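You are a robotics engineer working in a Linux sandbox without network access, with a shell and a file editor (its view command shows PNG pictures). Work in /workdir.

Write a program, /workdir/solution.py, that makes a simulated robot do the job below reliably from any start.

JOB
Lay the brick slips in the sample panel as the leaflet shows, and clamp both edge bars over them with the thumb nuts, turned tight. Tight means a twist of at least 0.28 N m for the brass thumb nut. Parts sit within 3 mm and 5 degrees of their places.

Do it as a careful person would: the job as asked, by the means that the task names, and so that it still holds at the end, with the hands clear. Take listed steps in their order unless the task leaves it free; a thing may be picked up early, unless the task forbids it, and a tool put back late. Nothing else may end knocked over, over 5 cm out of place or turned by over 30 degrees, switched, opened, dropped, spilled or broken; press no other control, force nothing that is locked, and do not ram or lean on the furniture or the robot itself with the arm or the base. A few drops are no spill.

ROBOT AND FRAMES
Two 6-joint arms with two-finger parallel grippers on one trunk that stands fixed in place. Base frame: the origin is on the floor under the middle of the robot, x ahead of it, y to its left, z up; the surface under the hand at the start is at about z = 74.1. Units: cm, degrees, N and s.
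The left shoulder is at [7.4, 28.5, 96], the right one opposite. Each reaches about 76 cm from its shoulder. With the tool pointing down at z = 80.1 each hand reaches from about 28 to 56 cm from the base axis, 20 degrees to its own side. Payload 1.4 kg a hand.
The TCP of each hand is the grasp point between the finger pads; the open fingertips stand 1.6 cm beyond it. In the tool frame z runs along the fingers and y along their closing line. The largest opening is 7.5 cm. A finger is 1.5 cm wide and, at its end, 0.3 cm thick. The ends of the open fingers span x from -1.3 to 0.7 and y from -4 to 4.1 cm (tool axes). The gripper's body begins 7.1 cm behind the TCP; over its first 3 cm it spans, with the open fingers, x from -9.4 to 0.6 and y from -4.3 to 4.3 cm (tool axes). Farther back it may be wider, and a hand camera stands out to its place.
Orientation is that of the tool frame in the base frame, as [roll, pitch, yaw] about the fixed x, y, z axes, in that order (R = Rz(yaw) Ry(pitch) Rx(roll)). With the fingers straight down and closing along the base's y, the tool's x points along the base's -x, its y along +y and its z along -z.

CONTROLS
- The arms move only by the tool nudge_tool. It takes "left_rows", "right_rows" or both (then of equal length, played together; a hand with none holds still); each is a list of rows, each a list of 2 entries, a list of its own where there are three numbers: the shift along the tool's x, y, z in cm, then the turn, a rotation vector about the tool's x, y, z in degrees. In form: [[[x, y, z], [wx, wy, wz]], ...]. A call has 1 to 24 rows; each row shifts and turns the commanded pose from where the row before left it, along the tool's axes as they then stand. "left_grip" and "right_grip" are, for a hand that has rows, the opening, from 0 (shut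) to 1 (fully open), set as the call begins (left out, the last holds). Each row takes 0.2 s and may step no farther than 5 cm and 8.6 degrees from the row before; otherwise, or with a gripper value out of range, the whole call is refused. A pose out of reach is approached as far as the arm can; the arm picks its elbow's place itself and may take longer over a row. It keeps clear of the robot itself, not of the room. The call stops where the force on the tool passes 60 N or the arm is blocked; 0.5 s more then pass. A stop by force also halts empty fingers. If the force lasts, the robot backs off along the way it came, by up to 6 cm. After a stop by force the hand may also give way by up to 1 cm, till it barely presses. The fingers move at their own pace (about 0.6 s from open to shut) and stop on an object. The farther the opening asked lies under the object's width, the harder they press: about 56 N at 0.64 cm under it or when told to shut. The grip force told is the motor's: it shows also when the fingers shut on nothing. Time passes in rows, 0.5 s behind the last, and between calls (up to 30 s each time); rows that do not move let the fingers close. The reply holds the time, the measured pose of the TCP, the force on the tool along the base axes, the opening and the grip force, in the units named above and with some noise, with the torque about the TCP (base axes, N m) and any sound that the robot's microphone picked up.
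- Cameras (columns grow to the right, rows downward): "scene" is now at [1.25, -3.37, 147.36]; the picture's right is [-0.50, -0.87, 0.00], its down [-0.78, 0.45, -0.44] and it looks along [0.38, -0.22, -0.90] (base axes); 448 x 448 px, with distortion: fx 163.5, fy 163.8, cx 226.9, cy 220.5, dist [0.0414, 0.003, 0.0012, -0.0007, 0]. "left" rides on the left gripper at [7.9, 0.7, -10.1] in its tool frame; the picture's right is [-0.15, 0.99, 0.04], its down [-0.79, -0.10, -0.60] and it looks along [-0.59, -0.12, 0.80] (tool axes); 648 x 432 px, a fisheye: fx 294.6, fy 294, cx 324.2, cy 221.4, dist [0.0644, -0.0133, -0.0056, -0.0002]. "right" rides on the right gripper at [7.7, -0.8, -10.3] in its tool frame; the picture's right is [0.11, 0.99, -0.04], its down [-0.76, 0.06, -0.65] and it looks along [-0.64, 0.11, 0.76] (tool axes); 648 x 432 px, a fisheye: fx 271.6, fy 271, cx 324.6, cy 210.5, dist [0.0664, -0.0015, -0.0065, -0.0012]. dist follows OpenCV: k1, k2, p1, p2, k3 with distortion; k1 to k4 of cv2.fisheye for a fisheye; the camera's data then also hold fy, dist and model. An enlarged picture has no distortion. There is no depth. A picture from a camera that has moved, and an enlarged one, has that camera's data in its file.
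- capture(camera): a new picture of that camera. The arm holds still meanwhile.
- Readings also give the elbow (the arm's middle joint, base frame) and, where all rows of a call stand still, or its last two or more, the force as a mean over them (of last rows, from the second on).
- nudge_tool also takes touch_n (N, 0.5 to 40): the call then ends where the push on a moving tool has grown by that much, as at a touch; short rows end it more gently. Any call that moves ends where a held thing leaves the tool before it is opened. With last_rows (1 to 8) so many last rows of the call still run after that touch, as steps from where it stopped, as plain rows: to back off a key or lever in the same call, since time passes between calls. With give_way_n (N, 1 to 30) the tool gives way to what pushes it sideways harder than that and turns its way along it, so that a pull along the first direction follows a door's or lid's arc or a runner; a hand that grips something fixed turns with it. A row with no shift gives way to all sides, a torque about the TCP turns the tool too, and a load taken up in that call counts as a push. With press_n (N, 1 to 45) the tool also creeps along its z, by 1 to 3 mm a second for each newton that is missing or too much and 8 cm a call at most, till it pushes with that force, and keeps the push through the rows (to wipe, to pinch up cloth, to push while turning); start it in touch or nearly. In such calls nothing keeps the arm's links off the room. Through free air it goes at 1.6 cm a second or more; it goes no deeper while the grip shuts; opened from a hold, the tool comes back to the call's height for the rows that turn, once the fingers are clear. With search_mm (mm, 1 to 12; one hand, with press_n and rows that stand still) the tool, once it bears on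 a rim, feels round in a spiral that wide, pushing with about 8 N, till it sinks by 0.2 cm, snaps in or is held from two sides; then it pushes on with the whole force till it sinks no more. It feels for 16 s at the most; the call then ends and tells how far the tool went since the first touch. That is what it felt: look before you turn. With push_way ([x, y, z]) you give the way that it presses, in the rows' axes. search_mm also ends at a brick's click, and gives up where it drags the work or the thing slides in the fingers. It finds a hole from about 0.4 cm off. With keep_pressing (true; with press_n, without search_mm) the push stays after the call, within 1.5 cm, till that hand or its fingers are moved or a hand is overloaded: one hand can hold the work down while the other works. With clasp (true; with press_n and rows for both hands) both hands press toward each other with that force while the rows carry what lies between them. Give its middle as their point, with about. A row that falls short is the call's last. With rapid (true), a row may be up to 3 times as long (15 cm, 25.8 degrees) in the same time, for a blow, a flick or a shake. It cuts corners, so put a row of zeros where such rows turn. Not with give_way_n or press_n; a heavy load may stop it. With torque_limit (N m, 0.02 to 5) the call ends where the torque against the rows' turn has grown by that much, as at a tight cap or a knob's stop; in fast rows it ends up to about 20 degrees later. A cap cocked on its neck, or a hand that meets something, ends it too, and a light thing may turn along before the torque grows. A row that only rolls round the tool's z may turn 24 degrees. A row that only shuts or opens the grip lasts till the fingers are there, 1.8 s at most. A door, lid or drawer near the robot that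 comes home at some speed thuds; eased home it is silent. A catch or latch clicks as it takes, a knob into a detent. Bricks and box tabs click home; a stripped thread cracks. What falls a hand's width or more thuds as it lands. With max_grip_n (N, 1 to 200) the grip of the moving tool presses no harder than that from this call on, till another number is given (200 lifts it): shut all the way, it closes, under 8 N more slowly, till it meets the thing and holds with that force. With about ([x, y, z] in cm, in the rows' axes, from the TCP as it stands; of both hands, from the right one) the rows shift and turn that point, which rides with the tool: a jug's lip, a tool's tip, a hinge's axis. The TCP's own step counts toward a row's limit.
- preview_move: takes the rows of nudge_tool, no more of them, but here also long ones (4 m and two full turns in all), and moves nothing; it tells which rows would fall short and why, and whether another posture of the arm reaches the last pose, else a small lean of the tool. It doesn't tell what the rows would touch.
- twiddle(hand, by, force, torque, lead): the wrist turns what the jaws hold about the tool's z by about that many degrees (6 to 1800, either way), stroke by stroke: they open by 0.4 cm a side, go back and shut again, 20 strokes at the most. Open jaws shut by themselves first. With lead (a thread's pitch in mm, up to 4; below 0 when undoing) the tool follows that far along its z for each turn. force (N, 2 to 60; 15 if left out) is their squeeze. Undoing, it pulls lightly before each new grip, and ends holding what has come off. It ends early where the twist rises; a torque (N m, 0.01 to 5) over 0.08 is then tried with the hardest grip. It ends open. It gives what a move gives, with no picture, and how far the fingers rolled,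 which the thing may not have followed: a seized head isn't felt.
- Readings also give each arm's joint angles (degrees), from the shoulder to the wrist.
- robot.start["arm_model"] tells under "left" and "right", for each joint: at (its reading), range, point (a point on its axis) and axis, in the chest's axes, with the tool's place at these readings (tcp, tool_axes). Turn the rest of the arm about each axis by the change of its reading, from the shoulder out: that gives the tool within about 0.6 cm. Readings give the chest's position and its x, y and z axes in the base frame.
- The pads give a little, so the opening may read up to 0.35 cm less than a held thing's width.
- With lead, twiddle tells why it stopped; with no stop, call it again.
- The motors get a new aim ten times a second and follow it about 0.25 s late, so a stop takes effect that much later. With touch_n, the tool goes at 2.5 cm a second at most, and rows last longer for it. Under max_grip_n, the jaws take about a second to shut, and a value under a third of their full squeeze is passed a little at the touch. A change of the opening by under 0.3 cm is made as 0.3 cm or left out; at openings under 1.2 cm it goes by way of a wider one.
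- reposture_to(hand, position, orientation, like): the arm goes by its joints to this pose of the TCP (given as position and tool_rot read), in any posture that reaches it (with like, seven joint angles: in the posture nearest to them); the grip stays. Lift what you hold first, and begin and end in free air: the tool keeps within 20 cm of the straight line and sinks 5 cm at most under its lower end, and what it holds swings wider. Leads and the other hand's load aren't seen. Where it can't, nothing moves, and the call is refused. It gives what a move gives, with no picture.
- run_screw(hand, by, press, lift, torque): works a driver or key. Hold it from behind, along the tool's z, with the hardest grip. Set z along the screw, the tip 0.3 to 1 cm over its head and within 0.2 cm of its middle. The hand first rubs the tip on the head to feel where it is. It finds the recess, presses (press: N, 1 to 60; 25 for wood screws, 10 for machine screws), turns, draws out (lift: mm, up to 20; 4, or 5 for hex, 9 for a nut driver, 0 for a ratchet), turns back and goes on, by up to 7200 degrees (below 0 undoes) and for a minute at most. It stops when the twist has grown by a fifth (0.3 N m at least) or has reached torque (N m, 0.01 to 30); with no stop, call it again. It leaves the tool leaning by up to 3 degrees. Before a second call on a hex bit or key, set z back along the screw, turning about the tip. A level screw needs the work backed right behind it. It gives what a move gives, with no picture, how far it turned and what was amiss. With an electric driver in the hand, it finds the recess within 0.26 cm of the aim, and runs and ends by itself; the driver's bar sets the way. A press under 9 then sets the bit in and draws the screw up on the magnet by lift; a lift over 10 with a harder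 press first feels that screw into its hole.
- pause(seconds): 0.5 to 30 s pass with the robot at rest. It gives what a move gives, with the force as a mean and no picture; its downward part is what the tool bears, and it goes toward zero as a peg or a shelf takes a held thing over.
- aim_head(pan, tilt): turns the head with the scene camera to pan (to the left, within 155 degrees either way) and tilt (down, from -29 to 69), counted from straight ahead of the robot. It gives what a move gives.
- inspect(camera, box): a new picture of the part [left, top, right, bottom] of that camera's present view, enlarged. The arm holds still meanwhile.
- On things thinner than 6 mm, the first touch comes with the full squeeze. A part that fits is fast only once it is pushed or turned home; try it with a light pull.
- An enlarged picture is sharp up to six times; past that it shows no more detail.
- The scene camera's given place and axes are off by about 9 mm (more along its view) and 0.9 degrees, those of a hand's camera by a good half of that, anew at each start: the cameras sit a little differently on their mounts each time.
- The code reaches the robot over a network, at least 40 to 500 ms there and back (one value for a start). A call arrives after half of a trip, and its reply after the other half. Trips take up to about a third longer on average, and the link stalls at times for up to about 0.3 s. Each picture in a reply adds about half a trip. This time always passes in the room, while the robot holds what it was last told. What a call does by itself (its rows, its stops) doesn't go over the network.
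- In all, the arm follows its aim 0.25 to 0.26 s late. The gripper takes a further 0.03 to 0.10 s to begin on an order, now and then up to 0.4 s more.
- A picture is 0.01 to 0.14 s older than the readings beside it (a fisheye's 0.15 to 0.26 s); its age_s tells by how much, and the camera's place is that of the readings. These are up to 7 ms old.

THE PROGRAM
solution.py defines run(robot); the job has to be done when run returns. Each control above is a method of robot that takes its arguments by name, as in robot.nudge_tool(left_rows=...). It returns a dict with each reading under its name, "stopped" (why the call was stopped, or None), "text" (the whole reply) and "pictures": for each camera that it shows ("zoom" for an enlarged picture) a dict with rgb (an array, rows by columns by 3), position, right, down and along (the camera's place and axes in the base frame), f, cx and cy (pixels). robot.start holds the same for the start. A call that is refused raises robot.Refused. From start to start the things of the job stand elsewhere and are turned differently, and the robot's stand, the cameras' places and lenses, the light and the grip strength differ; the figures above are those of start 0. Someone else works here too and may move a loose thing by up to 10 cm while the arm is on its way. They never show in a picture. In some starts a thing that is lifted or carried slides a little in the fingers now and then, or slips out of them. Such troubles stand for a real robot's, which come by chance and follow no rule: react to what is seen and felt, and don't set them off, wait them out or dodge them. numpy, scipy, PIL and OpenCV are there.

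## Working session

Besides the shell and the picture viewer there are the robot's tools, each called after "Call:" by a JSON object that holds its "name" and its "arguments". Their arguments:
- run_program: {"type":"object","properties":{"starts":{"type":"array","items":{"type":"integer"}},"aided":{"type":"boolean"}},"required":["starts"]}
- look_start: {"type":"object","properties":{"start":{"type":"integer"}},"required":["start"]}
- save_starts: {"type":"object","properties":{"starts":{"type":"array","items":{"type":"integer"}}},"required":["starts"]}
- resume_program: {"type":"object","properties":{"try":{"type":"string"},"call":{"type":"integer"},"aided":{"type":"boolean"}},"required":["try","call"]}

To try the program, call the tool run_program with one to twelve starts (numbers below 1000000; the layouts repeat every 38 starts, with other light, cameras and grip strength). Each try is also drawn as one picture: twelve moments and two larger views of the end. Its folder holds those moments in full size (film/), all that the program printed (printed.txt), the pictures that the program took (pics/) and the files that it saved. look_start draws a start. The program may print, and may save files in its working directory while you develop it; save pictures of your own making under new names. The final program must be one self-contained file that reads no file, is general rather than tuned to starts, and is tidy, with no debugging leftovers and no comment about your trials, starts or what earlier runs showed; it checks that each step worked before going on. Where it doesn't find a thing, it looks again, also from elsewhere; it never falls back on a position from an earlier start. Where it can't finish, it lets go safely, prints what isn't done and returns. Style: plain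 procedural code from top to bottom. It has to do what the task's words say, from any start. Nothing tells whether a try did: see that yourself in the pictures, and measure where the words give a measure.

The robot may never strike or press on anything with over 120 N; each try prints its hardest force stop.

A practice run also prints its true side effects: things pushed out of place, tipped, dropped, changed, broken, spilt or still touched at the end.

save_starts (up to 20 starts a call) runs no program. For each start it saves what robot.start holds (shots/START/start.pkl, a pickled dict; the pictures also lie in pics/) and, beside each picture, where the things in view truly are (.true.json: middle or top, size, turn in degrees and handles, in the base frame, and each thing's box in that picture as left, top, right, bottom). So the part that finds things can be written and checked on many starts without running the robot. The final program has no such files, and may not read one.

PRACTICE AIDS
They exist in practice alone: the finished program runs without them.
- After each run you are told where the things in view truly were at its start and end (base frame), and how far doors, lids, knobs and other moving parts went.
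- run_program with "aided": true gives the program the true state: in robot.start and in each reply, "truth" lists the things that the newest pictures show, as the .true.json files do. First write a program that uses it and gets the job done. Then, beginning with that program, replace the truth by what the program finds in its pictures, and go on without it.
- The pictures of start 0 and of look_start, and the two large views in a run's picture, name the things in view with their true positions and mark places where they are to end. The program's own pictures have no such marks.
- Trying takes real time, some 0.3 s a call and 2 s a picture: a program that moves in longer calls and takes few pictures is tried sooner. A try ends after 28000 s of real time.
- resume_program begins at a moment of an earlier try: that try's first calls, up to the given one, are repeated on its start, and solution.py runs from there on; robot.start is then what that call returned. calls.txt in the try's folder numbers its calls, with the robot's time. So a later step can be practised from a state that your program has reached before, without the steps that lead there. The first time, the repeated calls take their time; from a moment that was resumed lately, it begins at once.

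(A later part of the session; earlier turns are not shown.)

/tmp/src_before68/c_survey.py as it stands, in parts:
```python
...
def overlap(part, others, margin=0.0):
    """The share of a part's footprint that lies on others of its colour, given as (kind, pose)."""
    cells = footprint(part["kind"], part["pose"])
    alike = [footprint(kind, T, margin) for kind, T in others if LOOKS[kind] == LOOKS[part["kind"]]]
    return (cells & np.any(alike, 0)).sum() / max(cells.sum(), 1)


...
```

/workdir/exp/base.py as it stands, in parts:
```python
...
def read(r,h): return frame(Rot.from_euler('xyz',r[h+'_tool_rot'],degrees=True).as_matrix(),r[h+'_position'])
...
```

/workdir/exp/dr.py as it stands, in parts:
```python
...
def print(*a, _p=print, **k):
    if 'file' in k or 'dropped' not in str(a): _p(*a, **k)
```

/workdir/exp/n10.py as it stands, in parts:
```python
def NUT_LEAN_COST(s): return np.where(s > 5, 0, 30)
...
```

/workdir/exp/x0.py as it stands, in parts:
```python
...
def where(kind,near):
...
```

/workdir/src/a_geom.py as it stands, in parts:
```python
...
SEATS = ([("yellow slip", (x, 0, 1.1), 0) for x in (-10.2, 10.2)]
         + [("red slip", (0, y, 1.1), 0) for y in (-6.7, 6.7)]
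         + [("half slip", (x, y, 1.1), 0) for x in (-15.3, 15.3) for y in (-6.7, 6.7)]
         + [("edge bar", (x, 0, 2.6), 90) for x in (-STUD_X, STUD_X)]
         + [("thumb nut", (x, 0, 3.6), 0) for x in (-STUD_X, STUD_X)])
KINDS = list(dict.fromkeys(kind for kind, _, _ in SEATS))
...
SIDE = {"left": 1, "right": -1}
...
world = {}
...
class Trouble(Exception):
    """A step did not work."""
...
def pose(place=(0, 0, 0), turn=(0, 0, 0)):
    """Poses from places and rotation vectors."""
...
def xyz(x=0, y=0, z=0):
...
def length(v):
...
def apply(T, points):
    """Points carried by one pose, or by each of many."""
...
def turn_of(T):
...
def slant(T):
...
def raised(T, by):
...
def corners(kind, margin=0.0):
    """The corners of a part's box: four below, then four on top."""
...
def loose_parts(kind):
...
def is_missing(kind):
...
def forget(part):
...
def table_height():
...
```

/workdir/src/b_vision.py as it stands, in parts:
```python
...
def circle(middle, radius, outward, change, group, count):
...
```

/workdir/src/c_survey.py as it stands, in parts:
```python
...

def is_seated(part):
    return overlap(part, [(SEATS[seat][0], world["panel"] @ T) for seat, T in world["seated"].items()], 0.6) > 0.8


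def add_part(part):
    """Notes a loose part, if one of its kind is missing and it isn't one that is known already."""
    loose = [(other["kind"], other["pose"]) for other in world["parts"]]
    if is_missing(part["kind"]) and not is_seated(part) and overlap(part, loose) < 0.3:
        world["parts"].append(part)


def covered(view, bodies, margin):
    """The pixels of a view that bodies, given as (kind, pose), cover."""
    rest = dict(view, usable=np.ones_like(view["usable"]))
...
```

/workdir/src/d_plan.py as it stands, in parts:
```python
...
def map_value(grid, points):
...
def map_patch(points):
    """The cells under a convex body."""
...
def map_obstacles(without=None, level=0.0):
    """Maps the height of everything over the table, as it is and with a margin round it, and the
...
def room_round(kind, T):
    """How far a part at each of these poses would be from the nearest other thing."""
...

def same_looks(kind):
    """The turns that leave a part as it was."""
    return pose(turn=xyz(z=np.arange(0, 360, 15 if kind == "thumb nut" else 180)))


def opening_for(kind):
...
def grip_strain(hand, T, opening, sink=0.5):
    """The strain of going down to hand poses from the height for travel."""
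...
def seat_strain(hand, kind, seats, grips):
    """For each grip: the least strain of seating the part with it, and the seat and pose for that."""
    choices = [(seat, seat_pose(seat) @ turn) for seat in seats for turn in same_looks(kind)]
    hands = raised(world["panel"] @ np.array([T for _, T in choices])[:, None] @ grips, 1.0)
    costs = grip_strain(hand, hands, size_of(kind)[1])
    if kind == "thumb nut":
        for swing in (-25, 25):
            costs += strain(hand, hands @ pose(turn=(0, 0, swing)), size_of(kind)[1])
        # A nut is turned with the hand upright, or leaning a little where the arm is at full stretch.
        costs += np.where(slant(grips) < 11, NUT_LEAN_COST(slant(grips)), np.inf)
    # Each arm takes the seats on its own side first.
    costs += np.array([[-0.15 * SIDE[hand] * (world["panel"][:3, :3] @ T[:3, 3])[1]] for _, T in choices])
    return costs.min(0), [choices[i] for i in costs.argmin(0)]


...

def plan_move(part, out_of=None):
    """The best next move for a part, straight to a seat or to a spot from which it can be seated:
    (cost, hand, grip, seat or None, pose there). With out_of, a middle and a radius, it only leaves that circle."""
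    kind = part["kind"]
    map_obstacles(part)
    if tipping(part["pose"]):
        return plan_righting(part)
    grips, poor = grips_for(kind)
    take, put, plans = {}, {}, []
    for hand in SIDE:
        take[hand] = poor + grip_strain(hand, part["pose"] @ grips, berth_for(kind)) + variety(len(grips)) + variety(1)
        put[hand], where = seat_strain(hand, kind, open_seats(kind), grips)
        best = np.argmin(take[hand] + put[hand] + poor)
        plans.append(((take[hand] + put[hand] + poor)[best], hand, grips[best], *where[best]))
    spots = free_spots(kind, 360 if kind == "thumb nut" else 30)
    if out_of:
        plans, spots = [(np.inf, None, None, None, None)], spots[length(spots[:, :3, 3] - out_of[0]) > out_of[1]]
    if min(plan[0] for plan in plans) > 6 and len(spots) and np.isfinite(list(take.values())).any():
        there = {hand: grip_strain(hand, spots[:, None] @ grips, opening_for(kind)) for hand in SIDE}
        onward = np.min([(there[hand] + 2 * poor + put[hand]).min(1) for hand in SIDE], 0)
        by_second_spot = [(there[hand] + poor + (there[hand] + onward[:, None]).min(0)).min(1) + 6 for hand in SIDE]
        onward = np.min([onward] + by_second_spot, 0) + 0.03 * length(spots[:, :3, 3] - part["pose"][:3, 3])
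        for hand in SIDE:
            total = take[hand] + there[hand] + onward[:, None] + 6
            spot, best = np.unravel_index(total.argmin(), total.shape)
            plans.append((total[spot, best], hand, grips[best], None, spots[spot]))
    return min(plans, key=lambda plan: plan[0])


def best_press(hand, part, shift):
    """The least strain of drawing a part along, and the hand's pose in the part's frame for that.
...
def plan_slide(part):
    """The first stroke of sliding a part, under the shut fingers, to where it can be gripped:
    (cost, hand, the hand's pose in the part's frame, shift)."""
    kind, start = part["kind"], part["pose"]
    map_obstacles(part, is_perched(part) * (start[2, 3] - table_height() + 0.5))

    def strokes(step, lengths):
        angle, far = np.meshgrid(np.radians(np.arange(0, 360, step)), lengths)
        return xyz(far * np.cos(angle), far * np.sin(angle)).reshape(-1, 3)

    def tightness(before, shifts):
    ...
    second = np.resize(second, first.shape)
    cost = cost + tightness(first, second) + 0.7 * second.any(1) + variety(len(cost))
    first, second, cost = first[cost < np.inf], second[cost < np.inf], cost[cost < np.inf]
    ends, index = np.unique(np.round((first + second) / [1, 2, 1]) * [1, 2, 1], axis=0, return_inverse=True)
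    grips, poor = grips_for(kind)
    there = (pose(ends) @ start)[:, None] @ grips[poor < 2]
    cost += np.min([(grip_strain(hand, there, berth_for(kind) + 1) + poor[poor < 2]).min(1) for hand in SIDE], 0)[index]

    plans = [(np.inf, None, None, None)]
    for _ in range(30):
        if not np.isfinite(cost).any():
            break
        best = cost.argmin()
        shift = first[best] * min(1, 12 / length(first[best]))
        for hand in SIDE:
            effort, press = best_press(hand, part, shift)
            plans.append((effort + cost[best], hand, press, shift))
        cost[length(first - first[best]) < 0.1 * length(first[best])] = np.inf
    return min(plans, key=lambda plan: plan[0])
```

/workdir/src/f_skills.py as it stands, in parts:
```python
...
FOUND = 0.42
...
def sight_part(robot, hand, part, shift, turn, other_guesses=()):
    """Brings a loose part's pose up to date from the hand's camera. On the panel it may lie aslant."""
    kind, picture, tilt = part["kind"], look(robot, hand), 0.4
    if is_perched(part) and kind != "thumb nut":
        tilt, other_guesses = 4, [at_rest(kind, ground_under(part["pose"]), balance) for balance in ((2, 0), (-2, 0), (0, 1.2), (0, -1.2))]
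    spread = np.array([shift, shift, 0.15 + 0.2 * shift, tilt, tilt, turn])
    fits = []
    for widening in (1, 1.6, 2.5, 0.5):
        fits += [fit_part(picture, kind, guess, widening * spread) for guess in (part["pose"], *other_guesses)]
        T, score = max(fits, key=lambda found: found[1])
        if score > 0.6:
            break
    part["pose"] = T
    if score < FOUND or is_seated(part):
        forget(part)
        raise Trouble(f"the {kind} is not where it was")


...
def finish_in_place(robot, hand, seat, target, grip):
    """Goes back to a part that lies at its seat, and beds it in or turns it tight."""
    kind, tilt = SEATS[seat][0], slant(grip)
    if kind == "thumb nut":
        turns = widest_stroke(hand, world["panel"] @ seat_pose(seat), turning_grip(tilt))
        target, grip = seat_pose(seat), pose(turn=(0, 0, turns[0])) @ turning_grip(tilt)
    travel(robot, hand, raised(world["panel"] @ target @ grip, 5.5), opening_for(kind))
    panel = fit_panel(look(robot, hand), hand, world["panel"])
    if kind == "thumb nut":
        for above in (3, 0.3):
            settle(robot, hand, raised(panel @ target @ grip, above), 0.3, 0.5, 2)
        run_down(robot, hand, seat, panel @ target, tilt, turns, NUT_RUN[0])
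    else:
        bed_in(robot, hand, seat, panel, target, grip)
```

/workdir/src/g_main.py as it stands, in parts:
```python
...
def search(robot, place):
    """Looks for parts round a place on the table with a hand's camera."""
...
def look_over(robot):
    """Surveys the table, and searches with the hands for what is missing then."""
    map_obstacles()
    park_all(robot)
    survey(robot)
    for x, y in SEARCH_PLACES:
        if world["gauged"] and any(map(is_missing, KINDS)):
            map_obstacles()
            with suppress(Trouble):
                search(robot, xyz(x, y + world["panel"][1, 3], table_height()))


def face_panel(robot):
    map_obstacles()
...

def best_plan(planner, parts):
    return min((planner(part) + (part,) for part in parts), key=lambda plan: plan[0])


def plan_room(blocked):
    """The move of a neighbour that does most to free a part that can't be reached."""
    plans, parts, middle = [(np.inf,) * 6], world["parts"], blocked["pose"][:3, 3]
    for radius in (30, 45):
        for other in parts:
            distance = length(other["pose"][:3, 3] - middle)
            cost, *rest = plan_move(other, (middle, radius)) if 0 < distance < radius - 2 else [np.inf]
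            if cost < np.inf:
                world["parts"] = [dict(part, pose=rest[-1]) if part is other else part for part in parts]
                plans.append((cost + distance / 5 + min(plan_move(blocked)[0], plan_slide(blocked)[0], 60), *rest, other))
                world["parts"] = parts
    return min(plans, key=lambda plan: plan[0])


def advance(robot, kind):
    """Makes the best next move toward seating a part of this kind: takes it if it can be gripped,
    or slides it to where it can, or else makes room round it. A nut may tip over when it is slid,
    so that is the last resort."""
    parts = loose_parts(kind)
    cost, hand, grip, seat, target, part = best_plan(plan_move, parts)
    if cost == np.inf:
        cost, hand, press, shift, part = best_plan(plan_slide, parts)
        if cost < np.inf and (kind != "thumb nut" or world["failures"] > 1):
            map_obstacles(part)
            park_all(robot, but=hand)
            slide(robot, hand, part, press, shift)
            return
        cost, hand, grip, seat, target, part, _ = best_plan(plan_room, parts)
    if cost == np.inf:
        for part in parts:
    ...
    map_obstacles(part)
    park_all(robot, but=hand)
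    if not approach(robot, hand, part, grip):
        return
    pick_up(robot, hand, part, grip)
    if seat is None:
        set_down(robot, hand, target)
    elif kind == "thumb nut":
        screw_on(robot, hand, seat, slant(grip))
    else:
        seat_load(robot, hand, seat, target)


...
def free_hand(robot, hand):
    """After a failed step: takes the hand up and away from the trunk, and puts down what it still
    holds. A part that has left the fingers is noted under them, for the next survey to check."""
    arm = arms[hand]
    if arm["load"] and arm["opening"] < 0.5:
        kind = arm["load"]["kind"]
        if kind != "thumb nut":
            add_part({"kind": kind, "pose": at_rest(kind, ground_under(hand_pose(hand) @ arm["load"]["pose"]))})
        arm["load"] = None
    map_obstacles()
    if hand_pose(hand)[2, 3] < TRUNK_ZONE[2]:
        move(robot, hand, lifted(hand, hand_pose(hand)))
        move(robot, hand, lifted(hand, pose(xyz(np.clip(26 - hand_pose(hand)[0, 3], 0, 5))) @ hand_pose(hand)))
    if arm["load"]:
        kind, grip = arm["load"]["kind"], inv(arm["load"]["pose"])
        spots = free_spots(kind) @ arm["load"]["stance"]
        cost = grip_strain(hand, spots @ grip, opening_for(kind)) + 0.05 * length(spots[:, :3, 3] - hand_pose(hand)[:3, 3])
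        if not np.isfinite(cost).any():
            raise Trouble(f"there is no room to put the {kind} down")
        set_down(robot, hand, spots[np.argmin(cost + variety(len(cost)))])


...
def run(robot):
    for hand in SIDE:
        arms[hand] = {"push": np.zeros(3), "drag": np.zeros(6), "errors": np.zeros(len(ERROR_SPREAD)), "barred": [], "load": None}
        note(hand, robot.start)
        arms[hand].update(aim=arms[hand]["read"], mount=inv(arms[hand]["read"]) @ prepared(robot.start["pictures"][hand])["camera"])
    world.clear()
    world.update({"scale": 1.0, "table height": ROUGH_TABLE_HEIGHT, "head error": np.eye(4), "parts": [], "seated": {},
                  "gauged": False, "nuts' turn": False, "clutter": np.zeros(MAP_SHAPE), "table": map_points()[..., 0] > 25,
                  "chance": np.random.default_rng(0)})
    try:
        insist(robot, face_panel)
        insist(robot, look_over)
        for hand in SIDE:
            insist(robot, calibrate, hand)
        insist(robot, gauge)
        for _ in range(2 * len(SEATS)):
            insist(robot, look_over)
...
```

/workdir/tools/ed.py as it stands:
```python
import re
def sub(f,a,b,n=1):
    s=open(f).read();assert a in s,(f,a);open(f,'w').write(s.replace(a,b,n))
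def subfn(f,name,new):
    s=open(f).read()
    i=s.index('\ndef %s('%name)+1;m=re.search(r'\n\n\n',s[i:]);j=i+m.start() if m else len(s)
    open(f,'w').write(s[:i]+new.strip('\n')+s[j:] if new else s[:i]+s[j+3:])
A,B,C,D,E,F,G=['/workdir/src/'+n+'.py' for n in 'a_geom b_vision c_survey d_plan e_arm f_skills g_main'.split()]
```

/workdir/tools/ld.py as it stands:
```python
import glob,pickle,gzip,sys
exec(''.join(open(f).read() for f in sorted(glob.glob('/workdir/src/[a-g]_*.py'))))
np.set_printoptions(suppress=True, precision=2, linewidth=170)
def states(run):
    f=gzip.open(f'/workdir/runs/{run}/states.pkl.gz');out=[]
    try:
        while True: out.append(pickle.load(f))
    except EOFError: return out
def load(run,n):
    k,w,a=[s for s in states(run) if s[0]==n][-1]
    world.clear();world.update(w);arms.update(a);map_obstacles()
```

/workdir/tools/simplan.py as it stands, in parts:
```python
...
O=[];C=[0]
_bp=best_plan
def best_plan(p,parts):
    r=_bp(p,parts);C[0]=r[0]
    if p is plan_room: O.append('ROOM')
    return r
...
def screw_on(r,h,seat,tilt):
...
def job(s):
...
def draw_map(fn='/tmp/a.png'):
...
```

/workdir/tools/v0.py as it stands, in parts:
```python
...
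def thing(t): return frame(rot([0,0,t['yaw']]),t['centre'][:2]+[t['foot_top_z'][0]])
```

```bash
cd /workdir && awk '/^\[1162 /{f=1} f' runs/069_start565/out.txt | grep -vE "fit#" | cut -c1-170 | head -75; echo; awk '/^\[736 /{f=1} f' runs/069_start538/out.txt | cut -c1-200 | head -30
```

```text
[1162 t2219] STARTED left 10 12 126 -18 true [-0.01  0.08  0.69  0.  ]
[1164 t2225]   swing True 1 126 [-0.07 -0.24  0.41  0.01  0.03  0.17] Tz -0.04 4.02 [-7.5, 2.5, 0.7]
[1165 t2227]   swing True 1 123 [-0.13 -0.21  0.46 -0.01  0.33  0.09] Tz 0.07 2.38 [5.1, -3.5, 2.2]
[1166 t2231]   swing True 1 -18 [ 0.01 -0.    0.42 -0.25 -0.3   0.38] Tz 0.07 2.36 [7.6, -4.1, 1.7]
[1168 t2237]   swing True 1 126 [-0.02 -0.16  0.4   0.   -0.19  0.15] Tz -0.05 3.96 [6.5, -3.7, 0.0]
[1169 t2239]   swing True 1 123 [-0.08 -0.14  0.32  0.07  0.14  0.4 ] Tz 0.1 2.4 [-2.1, 0.7, 0.4]
[1170 t2242]   swing True 1 -18 [-0.11 -0.04  0.27  0.19 -0.33  0.15] Tz 0.06 2.4 [-6.8, 4.4, -0.1]
[1172 t2249]   swing True 1 126 [ 0.04 -0.23  0.42 -0.17 -0.27  0.12] Tz -0.05 4.0 [0.8, -1.0, -0.4]
[1173 t2251]   swing True 1 123 [ 0.01 -0.16  0.47  0.05 -0.08  0.49] Tz 0.08 2.38 [4.3, -2.2, 2.3]
[1174 t2254]   swing True 1 -18 [-0.09 -0.08  0.42 -0.16 -0.35  0.38] Tz 0.07 2.38 [-2.0, 0.4, 0.1]
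[1176 t2260]   swing True 1 126 [-0.04 -0.34  0.47 -0.08 -0.23  0.03] Tz -0.03 3.98 [-1.8, 0.9, 0.9]
[1177 t2261]   move [ 0.07 -0.06  0.12 -0.01 -0.03  0.03] lead [ 0.06  0.18 -0.35] [0.7, -0.6, 1.3]
[1177 t2261]   settle True 1 [ 0.07 -0.06  0.12 -0.01 -0.03  0.03]
[1178 t2263]   swing True 1 123 [-0.01 -0.09 -0.07 -0.34  0.09  0.7 ] Tz 0.04 2.36 [-7.0, 3.4, -3.1]
[1179 t2266]   swing True 1 -18 [-0.19 -0.12 -0.19  0.03 -0.01  0.31] Tz 0.06 2.36 [-11.2, 6.2, -0.2]
[1181 t2273]   swing True 1 126 [-0.18 -0.18  0.39 -0.21  0.04  0.14] Tz -0.06 4.06 [-5.9, 2.1, 0.1]
[1182 t2275]   swing True 1 123 [-0.18 -0.16  0.37 -0.21  0.04  0.2 ] Tz 0.04 2.34 [-3.5, 1.3, 1.2]
[1183 t2279]   swing True 1 -18 [-0.14 -0.01  0.33  0.24 -0.24  0.43] Tz 0.09 2.32 [-10.1, 5.1, -0.5]
[1185 t2285]   swing True 1 126 [-0.22 -0.22  0.41 -0.03  0.13  0.18] Tz -0.08 4.02 [-3.5, 0.8, -0.2]
[1186 t2287]   swing True 1 123 [-0.18 -0.19  0.37  0.01  0.01  0.45] Tz 0.05 2.38 [-2.2, 0.8, 1.2]
[1187 t2291]   swing True 1 -18 [-0.1  -0.03  0.32  0.11 -0.28  0.35] Tz 0.09 2.38 [-3.7, 2.9, -0.2]
[1189 t2297]   swing True 1 126 [-0.21 -0.17  0.28  0.05 -0.06  0.07] Tz -0.06 3.98 [-7.0, 3.1, -0.3]
[1190 t2299]   swing True 1 123 [-0.2  -0.21  0.31 -0.02  0.11  0.31] Tz 0.08 2.4 [-2.7, 1.4, 1.2]
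[1191 t2302]   swing True 1 -18 [-0.13 -0.02  0.28  0.41 -0.56  0.16] Tz 0.07 2.4 [-9.5, 5.9, 0.1]
[1193 t2309]   swing True 1 126 [-0.34 -0.28  0.38  0.06 -0.06  0.27] Tz -0.08 4.0 [-6.2, 3.5, -0.8]
[1194 t2310]   move [ 0.17 -0.11 -0.02  0.03 -0.13  0.22] lead [ 0.45  0.05 -0.41] [-5.7, 3.1, 0.7]
[1194 t2310]   settle True 1 [ 0.17 -0.11 -0.41  0.03 -0.13  0.22]
[1195 t2312]   swing True 1 123 [ 0.01 -0.14  0.45 -0.43 -0.48  0.63] Tz 0.06 2.38 [6.4, -2.5, 0.3]
[1196 t2318]   swing True 1 -18 [-0.16 -0.12  0.34 -0.34 -0.25  0.48] Tz 0.05 2.38 [-12.4, 5.9, -1.3]
[1198 t2325]   swing True 1 126 [-0.2  -0.25  0.42 -0.31 -0.44  0.18] Tz -0.04 3.98 [3.9, -3.1, 0.6]
[1199 t2327]   swing True 1 123 [-0.21 -0.17  0.45 -0.   -0.21  0.42] Tz 0.05 2.32 [4.3, -2.7, 0.2]
[1200 t2332]   swing True 1 -18 [-0.12  0.06  0.37  0.09 -0.72  0.51] Tz 0.06 2.32 [-6.9, 4.1, -0.1]
[1202 t2339]   swing True 1 126 [-0.43 -0.29  0.42 -0.08 -0.23  0.03] Tz -0.04 4.02 [-4.0, 1.9, 1.2]
[1203 t2340]   move [ 0.09 -0.03  0.09  0.04  0.1  -0.05] lead [ 0.45  0.15 -0.33] [-11.6, 5.2, 1.3]
[1203 t2340]   settle True 1 [ 0.09 -0.03 -0.32  0.04  0.1  -0.05]
[1204 t2342]   swing True 1 123 [ 0.02 -0.1   0.43 -0.44 -0.7   0.71] Tz 0.08 2.36 [1.8, -0.3, -0.7]
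[1205 t2348]   swing True 1 -18 [-0.18 -0.13  0.35 -0.42 -0.2   0.38] Tz 0.06 2.36 [-3.0, 1.1, 0.6]
[1207 t2354]   swing True 1 126 [-0.58 -0.1   0.1   0.19 -0.11  0.39] Tz -0.05 4.04 [1.1, -1.7, -1.0]
[1208 t2356]   move [-0.19  0.12 -0.48  0.23  0.4   0.41] lead [ 0.32  0.11 -0.59] [-6.7, 3.4, 0.2]
[1209 t2357]   move [-0.18  0.13 -0.11  0.13  0.14 -0.14] lead [ 0.15  0.24 -0.69] [-5.0, 2.5, 1.4]
[1209 t2357]   settle True 2 [-0.18  0.13 -0.11  0.13  0.14 -0.14]
[1210 t2359]   swing True 1 123 [ 0.11 -0.09  0.06 -0.15 -0.91  0.45] Tz 0.06 2.38 [3.6, -2.8, 0.0]
[1211 t2364]   swing True 1 -18 [-0.31 -0.18 -0.06 -0.56 -0.24  0.6 ] Tz 0.07 2.38 [-12.0, 5.5, -0.4]
[1213 t2371]   swing True 1 126 [-0.44 -0.19  0.41 -0.   -0.41 -0.07] Tz -0.02 3.98 [-1.9, -0.2, 0.4]
[1214 t2372]   move [ 0.03 -0.09  0.03 -0.01 -0.26 -0.1 ] lead [ 0.4  -0.02 -0.38] [-8.0, 3.6, -1.0]
[1214 t2372]   settle True 1 [ 0.03 -0.09 -0.38 -0.01 -0.26 -0.1 ]
[1215 t2374]   swing True 1 123 [ 0.02 -0.09  0.44 -0.42 -1.02  0.69] Tz 0.06 2.38 [0.2, 0.5, -0.3]
[1216 t2380]   swing True 1 -18 [-0.27 -0.2   0.31 -0.4  -0.78  0.46] Tz 0.09 2.38 [-4.1, 1.7, -0.1]
[1218 t2386]   swing True 1 126 [-0.47 -0.32  0.42  0.09 -0.37 -0.05] Tz -0.06 3.98 [0.7, -1.1, 0.6]
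[1219 t2387]   move [ 0.15 -0.2  -0.03  0.04 -0.12 -0.08] lead [ 0.55 -0.   -0.45] [-9.9, 4.2, 0.5]
[1219 t2387]   settle True 1 [ 0.15 -0.2  -0.45  0.04 -0.12 -0.08]
[1220 t2389]   swing True 1 123 [-0.06 -0.22  0.74 -0.44 -1.24  0.26] Tz 0.07 0.0 [7.9, -3.5, 1.0]
[1222 t2393]   move [ 0.04  0.21 -0.4   0.19  0.29  0.06] lead [ 0.4   0.1  -0.46] [-6.7, 4.2, -2.3]
[1222 t2393] TROUBLE in screw_on the thumb nut is not in the fingers
[1222 t2393] TROUBLE in seat_one the thumb nut is not in the fingers
[1223 t2394]   move [-0.    0.03 -0.16  0.09  0.04 -0.26] lead [ 0.39  0.11 -0.62] [-2.0, 1.4, -1.8]
[1224 t2395]   move [ 0.  0.  0. -0.  0.  0.] lead [ 0.39  0.11 -0.6 ] [-2.5, 1.3, -1.3]
[1226 t2405]   travel left 2 [ 1.49 55.61 97.6 ] [-100.    7.   96.   75.   91.   -0.]
[1230 t2405] SURVEY [0, 1, 2, 3, 4, 5, 6, 7, 8, 9, 11] [ 47.35 -12.6   73.19] [('t', [51.8, 7.2], 'perched')] 
[1232 t2420]   travel left 2 [51.39  7.17 84.4 ] [27. 60. 44. 70. 98. 56.]
[1234 t2422]   move [-0.28  0.17 -0.27  0.33  0.66  0.27] lead [-0.31  0.1  -0.26] [0.7, -1.5, 0.9]
[1235 t2423]   move [ 0.14 -0.09  0.5  -0.39 -0.44 -0.22] lead [-0.19 -0.03  0.24] [-0.3, 0.5, 0.5]
[1235 t2423]   settle True 2 [ 0.14 -0.09  0.23 -0.39 -0.44 -0.22]
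[1236 t2424]   move [-0.15  0.12 -0.48  0.16 -0.02  0.4 ] lead [-0.32  0.12 -0.25] [-7.5, 2.6, 2.0]
[1236 t2424]   settle True 1 [-0.15  0.12 -0.48  0.16 -0.02  0.4 ]
[1238 t2428]   swing True 1 132 [ 0.27 -0.1   0.17 -0.15 -0.21 -0.46] Tz 0.04 4.0 [-0.4, 0.0, 0.4]
[1239 t2430]   swing True 1 129 [ 0.21 -0.03  0.16  0.05  0.01  0.1 ] Tz 0.08 2.4 [2.0, -0.1, 1.0]
[1240 t2436]   swing True 1 -12 [-0.14 -0.22  0.05 -0.07  0.38  0.13] Tz 0.1 2.38 [-8.8, 2.7, 1.5]
[1242 t2443]   swing True 1 132 [ 0.05 -0.12 -0.11 -0.02 -0.02 -0.32] Tz -0.08 3.98 [-10.4, 4.3, 0.8]
[1243 t2445]   swing True 1 129 [ 0.02 -0.12 -0.05 -0.04  0.18  0.56] Tz 0.08 2.36 [0.0, -0.4, 0.2]
[1244 t2447] STOP nudge_tool stopped in row 4 (left hand): the torque grew by the amount asked; the commanded pose is now the measured one
[1244 t2447]   swing False 1 -12 [ -0.61  -0.69  -0.08  -0.44  -0.67 124.44] Tz -0.04 2.32 [-0.1, 1.3, 0.0]
[1246 t2451]   swing True 1 132 [ 0.23 -0.14  0.36 -0.02 -0.61  0.97] Tz -0.04 4.02 [-4.7, 3.6, 0.6]
[1247 t2453]   swing True 1 129 [ 0.12 -0.12  0.41 -0.06 -0.4   2.04] Tz 0.21 2.38 [-1.3, -0.4, 3.3]
[1248 t2454]   swing True 1 127 [ 0.16 -0.12  0.44  0.01 -0.37  2.41] Tz 0.31 2.38 [3.8, -2.4, 1.7]

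[736 t1193]   swing True 2 126 [ 0.07 -0.46 -0.6   0.03  0.42 -0.17] Tz -0.08 2.27 [1.7, -0.2, -2.0]
[736 t1193] TROUBLE in start_nut the thumb nut does not take the thread
[736 t1193] TROUBLE in screw_on the thumb nut does not take the thread
[736 t1193] TROUBLE in seat_one the thumb nut does not take the thread
[737 t1194]   move [ 0.26 -0.15  0.29 -0.39 -0.71 -0.17] lead [0.14 0.22 0.86] [-0.7, 0.9, -2.2]
[738 t1195]   move [ 0.   -0.01  0.3  -0.   -0.   -0.  ] lead [0.14 0.21 0.9 ] [0.4, -0.5, -2.6]
[739 t1196]   move [ 0.   0.   0.3  0.   0.  -0. ] lead [0.14 0.21 0.9 ] [-0.3, -0.1, -2.8]
[740 t1198]   move [-0.    0.    0.3   0.    0.   -0.01] lead [0.14 0.22 0.9 ] [0.2, -0.8, -2.1]
[741 t1199]   move [ 0.   0.   0.3  0.   0.  -0. ] lead [0.14 0.22 0.9 ] [-0.2, -0.4, -3.5]
[742 t1200]   move [ 0.   0.   0.3  0.   0.  -0. ] lead [0.14 0.22 0.9 ] [-0.1, 0.3, -1.9]
[743 t1201]   move [ 0.   0.   0.3  0.   0.  -0. ] lead [0.14 0.22 0.9 ] [-0.9, -0.8, -2.8]
[744 t1202]   move [ 0.   0.   0.3  0.   0.  -0. ] lead [0.14 0.22 0.9 ] [0.3, 0.3, -3.4]
[745 t1203]   move [ 0.   0.   0.3  0.   0.  -0. ] lead [0.14 0.22 0.9 ] [0.6, -0.6, -1.7]
[746 t1204]   move [ 0.   0.   0.3  0.   0.  -0. ] lead [0.14 0.22 0.9 ] [0.1, 0.3, -3.5]
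[747 t1205]   move [ 0.   0.   0.3  0.   0.  -0. ] lead [0.14 0.22 0.9 ] [0.2, -0.4, -2.1]
[748 t1206]   move [ 0.   0.   0.3  0.   0.  -0. ] lead [0.14 0.22 0.9 ] [0.0, -0.7, -2.6]
[749 t1207]   move [ 0.   0.   0.3  0.   0.  -0. ] lead [0.14 0.22 0.9 ] [-0.4, -0.1, -2.1]
[750 t1208]   move [ 0.   0.   0.3  0.   0.  -0. ] lead [0.14 0.22 0.9 ] [-0.1, -0.3, -2.7]
[751 t1210]   move [ 0.   0.   0.3  0.   0.  -0. ] lead [0.14 0.22 0.9 ] [-1.0, 0.2, -2.6]
[752 t1211]   move [ 0.   0.   0.3  0.   0.  -0. ] lead [0.14 0.22 0.9 ] [0.9, 0.2, -2.7]
```

```bash
cd /workdir && awk '/ADVANCE thumb/{f=1} f' runs/069_start538/out.txt | grep -E "fit_part|PICKED|travel|ADVANCE" | cut -c1-150 | head -40; grep -nE "ADVANCE|TROUBLE|SETDOWN|SLID|SURVEY|SEARCH|PICKED" runs/069_start507/out.txt | cut -c1-330 | head -30
```

```text
[641 t1005] ADVANCE thumb nut
[643 t1018]   travel right 2 [ 59.44 -21.13  82.8 ] [  18.   68.   37.   74.  103. -102.]
[653 t1029]    fit#383 fit_part 0.41 [-0.    0.    0.   -0.26 -0.22 -0.  ]
[653 t1029]    fit#384 fit_part 0.51 [-0.05  0.03 -0.    0.06  0.01 -0.  ]
[653 t1029] PICKED right thumb nut 7 vs plan [-0.04  0.02  0.65  0.32 -0.6  -0.02] open 2.28 2.4266666666666667
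[654 t1034]   travel right 1 [ 35.94 -47.31  83.32] [-26.  21. 111.  42.  85. -57.]
[655 t1034]    fit#385 fit_part 0.04 [-0.   -0.   -0.    0.03 -0.17  0.  ]
[655 t1034]    fit#386 fit_part 0.37 [-0.31 -0.09 -0.02  0.02 -0.17  0.  ]
[659 t1038]    fit#388 fit_part 0.39 [-0.    0.   -0.    0.01 -0.35 -0.  ]
[659 t1038]    fit#389 fit_part 0.39 [-0.05  0.01 -0.   -0.02 -0.09 -0.  ]
[661 t1040]    fit#391 fit_part 0.35 [-0.   -0.   -0.    0.07 -0.24  0.  ]
[661 t1040]    fit#392 fit_part 0.41 [-0.03 -0.01  0.   -0.01 -0.11  0.  ]
[672 t1062]    fit#394 fit_part 0.38 [-0.    0.   -0.   -0.03 -0.15 -0.  ]
[672 t1062]    fit#395 fit_part 0.42 [-0.02  0.01 -0.   -0.03 -0.06  0.  ]
[683 t1084]    fit#397 fit_part 0.40 [-0.   -0.   -0.   -0.02 -0.1  -0.  ]
[683 t1084]    fit#398 fit_part 0.43 [-0.01  0.02 -0.   -0.03 -0.1  -0.  ]
[694 t1106]    fit#400 fit_part 0.42 [-0.    0.   -0.   -0.12 -0.15 -0.  ]
[694 t1106]    fit#401 fit_part 0.40 [-0.02  0.04 -0.   -0.03 -0.09 -0.  ]
[705 t1128]    fit#403 fit_part 0.36 [ 0.   -0.    0.   -0.    0.04 -0.  ]
[705 t1128]    fit#404 fit_part 0.40 [-0.03 -0.76 -0.01  0.05  0.04  0.  ]
[716 t1150]    fit#406 fit_part 0.40 [-0.    0.   -0.   -0.1  -0.11 -0.  ]
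[716 t1150]    fit#407 fit_part 0.38 [-0.05  0.06 -0.01 -0.05 -0.04 -0.  ]
[727 t1172]    fit#409 fit_part 0.39 [ 0.    0.    0.   -0.05  0.02 -0.  ]
[727 t1172]    fit#410 fit_part 0.33 [ 0.04  0.04 -0.01  0.02 -0.08 -0.  ]
3:[13 t20] SURVEY [] [ 37.61 -15.73  74.1 ] [('y', [30.6, -57.1]), ('h', [48.7, -56.6]), ('h', [60.8, -41.0]), ('h', [34.5, 33.0]), ('r', [33.8, 14.7]), ('e', [22.5, -5.1]), ('y', [22.6, -29.4]), ('e', [32.3, -44.9]), ('h', [52.0, 29.1]), ('t', [57.4, -48.1]), ('r', [31.7, 22.8]), ('t', [50.5, 11.3])] 
132:[66 t148] SURVEY [] [ 37.98 -15.89  73.31] [('y', [30.9, -57.6]), ('h', [49.2, -57.2]), ('h', [34.8, 33.3]), ('h', [61.4, -41.4]), ('r', [34.2, 14.8]), ('e', [22.8, -5.1]), ('y', [22.8, -29.7]), ('e', [32.6, -45.4]), ('h', [52.5, 29.4]), ('t', [57.9, -48.6]), ('t', [51.0, 11.4]), ('r', [31.9, 22.9])] 
133:[66 t148] ADVANCE yellow slip
147:[77 t172] PICKED right yellow slip 7 vs plan [-0.01 -0.01  0.18  0.06 -0.03 -0.17] open 5.86 5.900000000000001
183:[107 t216] SURVEY [1] [ 37.98 -15.89  73.31] [('h', [49.2, -57.2]), ('h', [34.8, 33.3]), ('h', [61.4, -41.4]), ('r', [34.2, 14.8]), ('e', [22.7, -5.1]), ('y', [22.8, -29.7]), ('h', [52.5, 29.4]), ('e', [32.6, -45.4]), ('t', [57.9, -48.6]), ('t', [51.0, 11.4]), ('r', [32.0, 23.0])] 
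184:[107 t216] ADVANCE yellow slip
193:[116 t235] PICKED right edge bar 4 vs plan [-0.16  0.01  0.19  0.32 -0.27 -0.08] open 3.87 3.9333333333333336
199:[122 t246] SETDOWN right 6 [ 29. -60.]
200:[122 t246] ADVANCE yellow slip
209:[130 t259] PICKED right half slip 4 vs plan [ 0.   -0.01  0.16 -0.12  0.05  0.33] open 5.82 5.900000000000001
215:[136 t269] SETDOWN right 6 [ 59. -57.]
216:[136 t269] ADVANCE yellow slip
227:[145 t281] PICKED right thumb nut 4 vs plan [-0.05 -0.01  0.08  0.15  0.06 -0.3 ] open 2.53 2.691228070175439
233:[152 t297] SETDOWN right 7 [53.  6.]
234:[152 t297] ADVANCE yellow slip
235:[152 t297] TROUBLE in seat_one no yellow slip can be reached
239:[160 t310] SURVEY [1] [ 37.98 -15.89  73.31] [('h', [34.8, 33.3]), ('h', [61.4, -41.4]), ('r', [34.2, 14.8]), ('e', [22.8, -5.1]), ('r', [31.9, 23.0]), ('h', [52.5, 29.4]), ('y', [22.8, -29.8]), ('e', [28.8, -60.0]), ('t', [51.0, 11.4]), ('t', [53.2, 6.2]), ('h', [58.9, -56.8])] 
240:[160 t310] ADVANCE yellow slip
241:[160 t310] TROUBLE in seat_one no yellow slip can be reached
242:[164 t310] SURVEY [1] [ 37.98 -15.89  73.31] [('h', [34.8, 33.3]), ('h', [61.4, -41.4]), ('r', [34.2, 14.8]), ('e', [22.7, -5.1]), ('y', [22.8, -29.7]), ('h', [52.5, 29.4]), ('h', [58.9, -56.9]), ('e', [28.8, -60.0]), ('t', [51.0, 11.4]), ('t', [53.2, 6.2]), ('r', [31.9, 22.9])] 
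243:[164 t310] ADVANCE yellow slip
244:[164 t310] TROUBLE in seat_one no yellow slip can be reached
245:[168 t310] SURVEY [1] [ 37.98 -15.89  73.31] [('h', [34.8, 33.3]), ('h', [61.4, -41.4]), ('r', [34.2, 14.8]), ('e', [22.8, -5.1]), ('y', [22.8, -29.7]), ('h', [52.5, 29.4]), ('e', [28.8, -60.0]), ('t', [51.0, 11.4]), ('h', [58.9, -56.8]), ('t', [53.2, 6.2]), ('r', [32.1, 22.9])] 
246:[168 t310] ADVANCE yellow slip
247:[168 t310] TROUBLE in seat_one no yellow slip can be reached
248:[172 t310] SURVEY [1] [ 37.98 -15.89  73.31] [('h', [34.8, 33.3]), ('h', [61.4, -41.4]), ('r', [34.2, 14.8]), ('e', [22.8, -5.1]), ('h', [52.5, 29.4]), ('y', [22.8, -29.7]), ('h', [58.9, -56.9]), ('e', [28.8, -60.0]), ('t', [51.0, 11.4]), ('t', [53.2, 6.2]), ('r', [32.1, 22.9])] 
249:[172 t310] ADVANCE yellow slip
250:[172 t310] TROUBLE in seat_one no yellow slip can be reached
251:[176 t310] SURVEY [1] [ 37.98 -15.89  73.31] [('h', [61.4, -41.4]), ('h', [34.8, 33.3]), ('r', [34.2, 14.8]), ('e', [22.7, -5.1]), ('h', [58.9, -56.9]), ('h', [52.5, 29.4]), ('e', [28.8, -60.0]), ('y', [22.8, -29.8]), ('t', [51.0, 11.4]), ('t', [53.2, 6.2]), ('r', [32.1, 23.0])] 
252:[176 t310] ADVANCE yellow slip
```

```bash
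cd /workdir && export OMP_NUM_THREADS=1 OPENBLAS_NUM_THREADS=1 && python3 - <<'P'
exec(open('tools/ed.py').read())
sub(D,'''        # A nut is turned with the hand upright, or leaning a little where the arm is at full stretch.
        costs += np.where(slant(grips) < 11, NUT_LEAN_COST(slant(grips)), np.inf)
''','''        # A nut is turned with the hand upright, or tilted a little where the arm is at full stretch.
        costs += np.where(np.abs(tilt_of(grips) - 5) < 6, tilt_of(grips), np.inf)
''')
sub(D,'''def same_looks(kind):''','''def tilt_of(grip):
    return np.degrees(np.arcsin(-grip[..., 2, 0]))


def same_looks(kind):''')
sub(G,'screw_on(robot, hand, seat, slant(grip))','screw_on(robot, hand, seat, tilt_of(grip))')
sub(F,'kind, tilt = SEATS[seat][0], slant(grip)','kind, tilt = SEATS[seat][0], tilt_of(grip)')
sub(G,'cost = grip_strain(hand, spots @ grip, opening_for(kind))','cost = grip_strain(hand, raised(spots @ grip, 1), opening_for(kind))')
P
cat > /tmp/t5.py <<'P'
import sys; sys.argv=['x']
exec(open('/workdir/tools/simplan.py').read())
load('069_start507',160)
y=loose_parts('yellow slip')[0]
print(y['pose'][:3,3],turn_of(y['pose']),world['scale'],turn_of(world['panel']))
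draw_map()
print(plan_move(y)[0],plan_slide(y)[0])
map_obstacles(y);print('room',room_round(y['kind'],y['pose']))
for a in range(0,360,15):
    for l in (1.5,5,11):
        sh=xyz(l*np.cos(np.radians(a)),l*np.sin(np.radians(a)))
        r=room_round(y['kind'],pose(sh*np.linspace(.1,1,10)[:,None])@y['pose'])
        if r.min()>0.2: print(a,l,r.min().round(2),r[-1].round(2),[round(best_press(h,y,sh)[0],1) for h in SIDE])
P
python3 /tmp/t5.py
```

```text
[ 22.82 -29.82  73.31] [ 0.    0.   89.95] 1.0350877192982457 [  0.     0.   -89.13]
inf inf
room 1.4
60 1.5 0.6 0.6 [np.float64(5.2), np.float64(1.3)]
75 1.5 1.0 1.0 [np.float64(5.5), np.float64(1.5)]
90 1.5 1.4 1.4 [np.float64(inf), np.float64(1.4)]
105 1.5 1.4 1.8 [np.float64(inf), np.float64(1.6)]
120 1.5 1.4 1.8 [np.float64(inf), np.float64(1.8)]
135 1.5 1.4 2.2 [np.float64(inf), np.float64(1.7)]
135 5 0.6 0.6 [np.float64(inf), np.float64(2.9)]
150 1.5 1.4 2.6 [np.float64(inf), np.float64(2.1)]
150 5 1.4 1.4 [np.float64(inf), np.float64(3.9)]
165 1.5 1.4 2.6 [np.float64(inf), np.float64(1.9)]
165 5 1.4 1.4 [np.float64(inf), np.float64(inf)]
180 1.5 1.4 2.6 [np.float64(inf), np.float64(2.1)]
180 5 1.0 1.0 [np.float64(inf), np.float64(inf)]
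195 1.5 1.4 2.6 [np.float64(inf), np.float64(2.0)]
195 5 1.4 1.4 [np.float64(inf), np.float64(inf)]
210 1.5 1.4 2.6 [np.float64(inf), np.float64(2.0)]
210 5 1.8 1.8 [np.float64(inf), np.float64(4.1)]
225 1.5 1.4 2.2 [np.float64(inf), np.float64(2.1)]
225 5 1.4 2.6 [np.float64(inf), np.float64(2.9)]
240 1.5 1.4 1.8 [np.float64(inf), np.float64(1.7)]
240 5 1.4 3.4 [np.float64(inf), np.float64(2.6)]
240 11 0.6 0.6 [np.float64(inf), np.float64(inf)]
255 1.5 1.4 1.8 [np.float64(inf), np.float64(2.0)]
255 5 1.4 2.6 [np.float64(inf), np.float64(2.0)]
255 11 1.4 3.4 [np.float64(inf), np.float64(2.6)]
270 1.5 1.4 1.4 [np.float64(inf), np.float64(1.3)]
270 5 1.4 1.4 [np.float64(inf), np.float64(1.7)]
270 11 1.4 1.8 [np.float64(inf), np.float64(1.4)]
285 1.5 1.0 1.0 [np.float64(inf), np.float64(1.1)]
300 1.5 0.6 0.6 [np.float64(inf), np.float64(1.4)]
```

View /tmp/a.png

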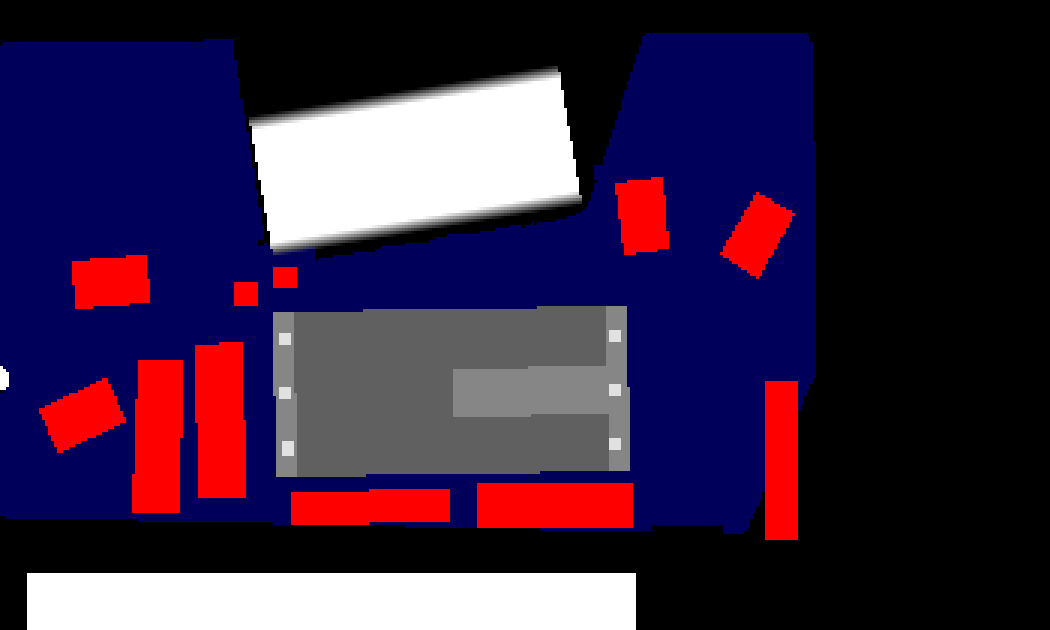

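```bash
cd /workdir && export OMP_NUM_THREADS=1 OPENBLAS_NUM_THREADS=1 && python3 - <<'P'
exec(open('tools/ed.py').read())
subfn(D,'room_round','''
def under(grid, kind, T):
    """What a map holds under a part at each of these poses."""
    x, y, _ = corners(kind)[2]
    points = xyz(*np.meshgrid(np.linspace(-x, x, int(2 + 1.3 * x)), np.linspace(-y, y, int(2 + y)))).reshape(-1, 3)
    return map_value(grid, apply(T, points))


def room_round(kind, T):
    """How far a part at each of these poses would be from the nearest other thing."""
    return under(world["room"], kind, T).min(-1)
''')
sub(D,'''def plan_move(part, out_of=None):
    """The best next move for a part, straight to a seat or to a spot from which it can be seated:
    (cost, hand, grip, seat or None, pose there). With out_of, a middle and a radius, it only leaves that circle."""''','''def plan_move(part, lane=None):
    """The best next move for a part, straight to a seat or to a spot from which it can be seated:
    (cost, hand, grip, seat or None, pose there). Given the map of a lane, it only moves off that."""''')
sub(D,'''    if out_of:
        plans, spots = [(np.inf, None, None, None, None)], spots[length(spots[:, :3, 3] - out_of[0]) > out_of[1]]''','''    if lane is not None:
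        plans, spots = [(np.inf, None, None, None, None)], spots[~under(lane, kind, spots).any(1)]''')
sub(D,'''    (cost, hand, the hand's pose in the part's frame, shift)."""''','''    (cost, hand, the hand's pose in the part's frame, shift, the stops along the whole way)."""''')
sub(D,'''    plans = [(np.inf, None, None, None)]
    for _ in range(30):''','''    plans = [(np.inf, None, None, None, np.zeros((3, 3)))]
    for _ in range(30):''')
sub(D,'''            plans.append((effort + cost[best], hand, press, shift))''','''            plans.append((effort + cost[best], hand, press, shift, np.cumsum([xyz(), first[best], second[best]], 0)))''')
subfn(G,'best_plan','''
def best_plan(planner, parts):
    return min((planner(part) + (part,) for part in parts), key=lambda plan: plan[0], default=(np.inf,) * 6)
''')
subfn(G,'plan_room','''
def plan_room(blocked):
    """The move of a neighbour off the lane along which a part that can't be reached could be drawn out."""
    parts = world["parts"]
    movable = [other for other in parts if other is not blocked and plan_move(other)[0] < np.inf]
    for other in movable:
        forget(other)
    stops = apply(pose(plan_slide(blocked)[4]) @ blocked["pose"], corners(blocked["kind"], 2.5))
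    world["parts"], lane = parts, map_patch(np.vstack(stops[:2])) | map_patch(np.vstack(stops[1:]))
    in_the_way = [other for other in movable if under(lane, other["kind"], other["pose"]).any()]
    return best_plan(lambda other: plan_move(other, lane), in_the_way)
''')
sub(G,'cost, hand, press, shift, part = best_plan(plan_slide, parts)','cost, hand, press, shift, _, part = best_plan(plan_slide, parts)')
subfn(C,'is_seated','''
def is_seated(part):
    """Whether this is a part that is seated already, or a piece of one."""
    seated = [(SEATS[seat][0], world["panel"] @ T) for seat, T in world["seated"].items()]
    if part["kind"] == "thumb nut":
        return overlap(part, seated, 2) > 0.8
    return overlap(part, seated, 0.6) > 0.8 and np.abs(part["pose"][:3, 0] @ world["panel"][:3, :2]).min() < 0.15


def is_mirage(part):
    """Whether a hand's camera has twice found nothing there."""
    return sum(length(place - part["pose"][:2, 3]) < 2 for place in world["mirages"]) > 1
''')
sub(C,'if is_missing(part["kind"]) and not is_seated(part) and overlap(part, loose) < 0.3:','if is_missing(part["kind"]) and not is_seated(part) and not is_mirage(part) and overlap(part, loose) < 0.3:')
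sub(F,'''    part["pose"] = T
    if score < FOUND or is_seated(part):
        forget(part)
        raise Trouble(f"the {kind} is not where it was")
''','''    if score < FOUND or is_seated(dict(part, pose=T)):
        forget(part)
        world["mirages"].append(part["pose"][:2, 3])
        raise Trouble(f"the {kind} is not where it was")
    part["pose"] = T
''')
sub(G,'''                search(robot, xyz(x, y + world["panel"][1, 3], table_height()))
''','''                search(robot, xyz(x, y + world["panel"][1, 3], table_height()))
    if any(map(is_missing, KINDS)):
        world["mirages"] = []
''')
sub(G,'''"chance": np.random.default_rng(0)})''','''"mirages": [], "chance": np.random.default_rng(0)})''')
P
cat > /tmp/t5.py <<'P'
import sys; sys.argv=['x']
exec(open('/workdir/tools/simplan.py').read())
def fromstate(run,n,seed):
    def st(s):
        global rng
        rng=np.random.default_rng(seed);load(run,n);world['mirages']=[];return dict(run=run)
    globals()['setup']=st;job(seed)
for run,n in (('069_start507',107),('069_start507',160),('068_start507',None)):
    if n is None: n=states(run)[0][0]
    for seed in range(2): fromstate(run,n,seed)
P
python3 /tmp/t5.py; cat /tmp/t4.py
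```

```text
0 0  Y:ROOMs4,d12/7@15,d11/3@15,R2, R:R3,s9,R2, H:L-2,L-2,R-2,R0, E:R-3,d12/10@15,d12/7@15,d5/2@15,L-3, T:L-3,[-0/144/0]R-1,[-0/144/0] 5s
1 1  Y:ROOMs4,d12/7@15,d11/3@0,R2, R:R3,s9,R2, H:L-2,L-2,R-2,R0, E:R-3,d12/10@15,d12/6@15,d5/2@15,L-3, T:L-3,[-0/144/0]R-1,[-0/144/0] 5s
0 0  Y:ROOMs3,d12/7@15,d11/3@15,R2, R:R3,s9,R2, H:L-2,L-2,R0,R2, E:R-3,d12/10@15,d12/7@15,d5/2@15,L-3, T:L-3,[-0/144/0]s7,R-2,[-0/144/0] 6s
1 1  Y:ROOMs3,d12/7@15,d11/3@0,R2, R:R3,s9,R2, H:L-2,L-2,R0,R2, E:R-3,d12/10@15,d12/6@15,d5/2@15,L-3, T:L-3,[-0/144/0]s7,R-2,[-0/144/0] 6s
0 0  Y:R-2,ROOMs4,d12/7@15,d11/3@15,R2, R:R3,s9,R2, H:L-2,L-2,R-2,R0, E:R-3,d12/10@15,d12/7@15,d5/2@15,L-3, T:L-3,[-0/144/0]R-1,[-0/144/0] 5s
1 1  Y:R-2,ROOMs4,d12/7@15,d11/3@0,R2, R:R3,s9,R2, H:L-2,L-2,R-2,R0, E:R-3,d12/10@15,d12/7@15,d5/2@15,L-3, T:L-3,[-0/144/0]R-1,[-0/144/0] 5s
import sys;S=list(map(int,sys.argv[1:]));sys.argv=sys.argv[:1]
exec(open('/workdir/tools/simplan.py').read())
for s in S: job(s)
```

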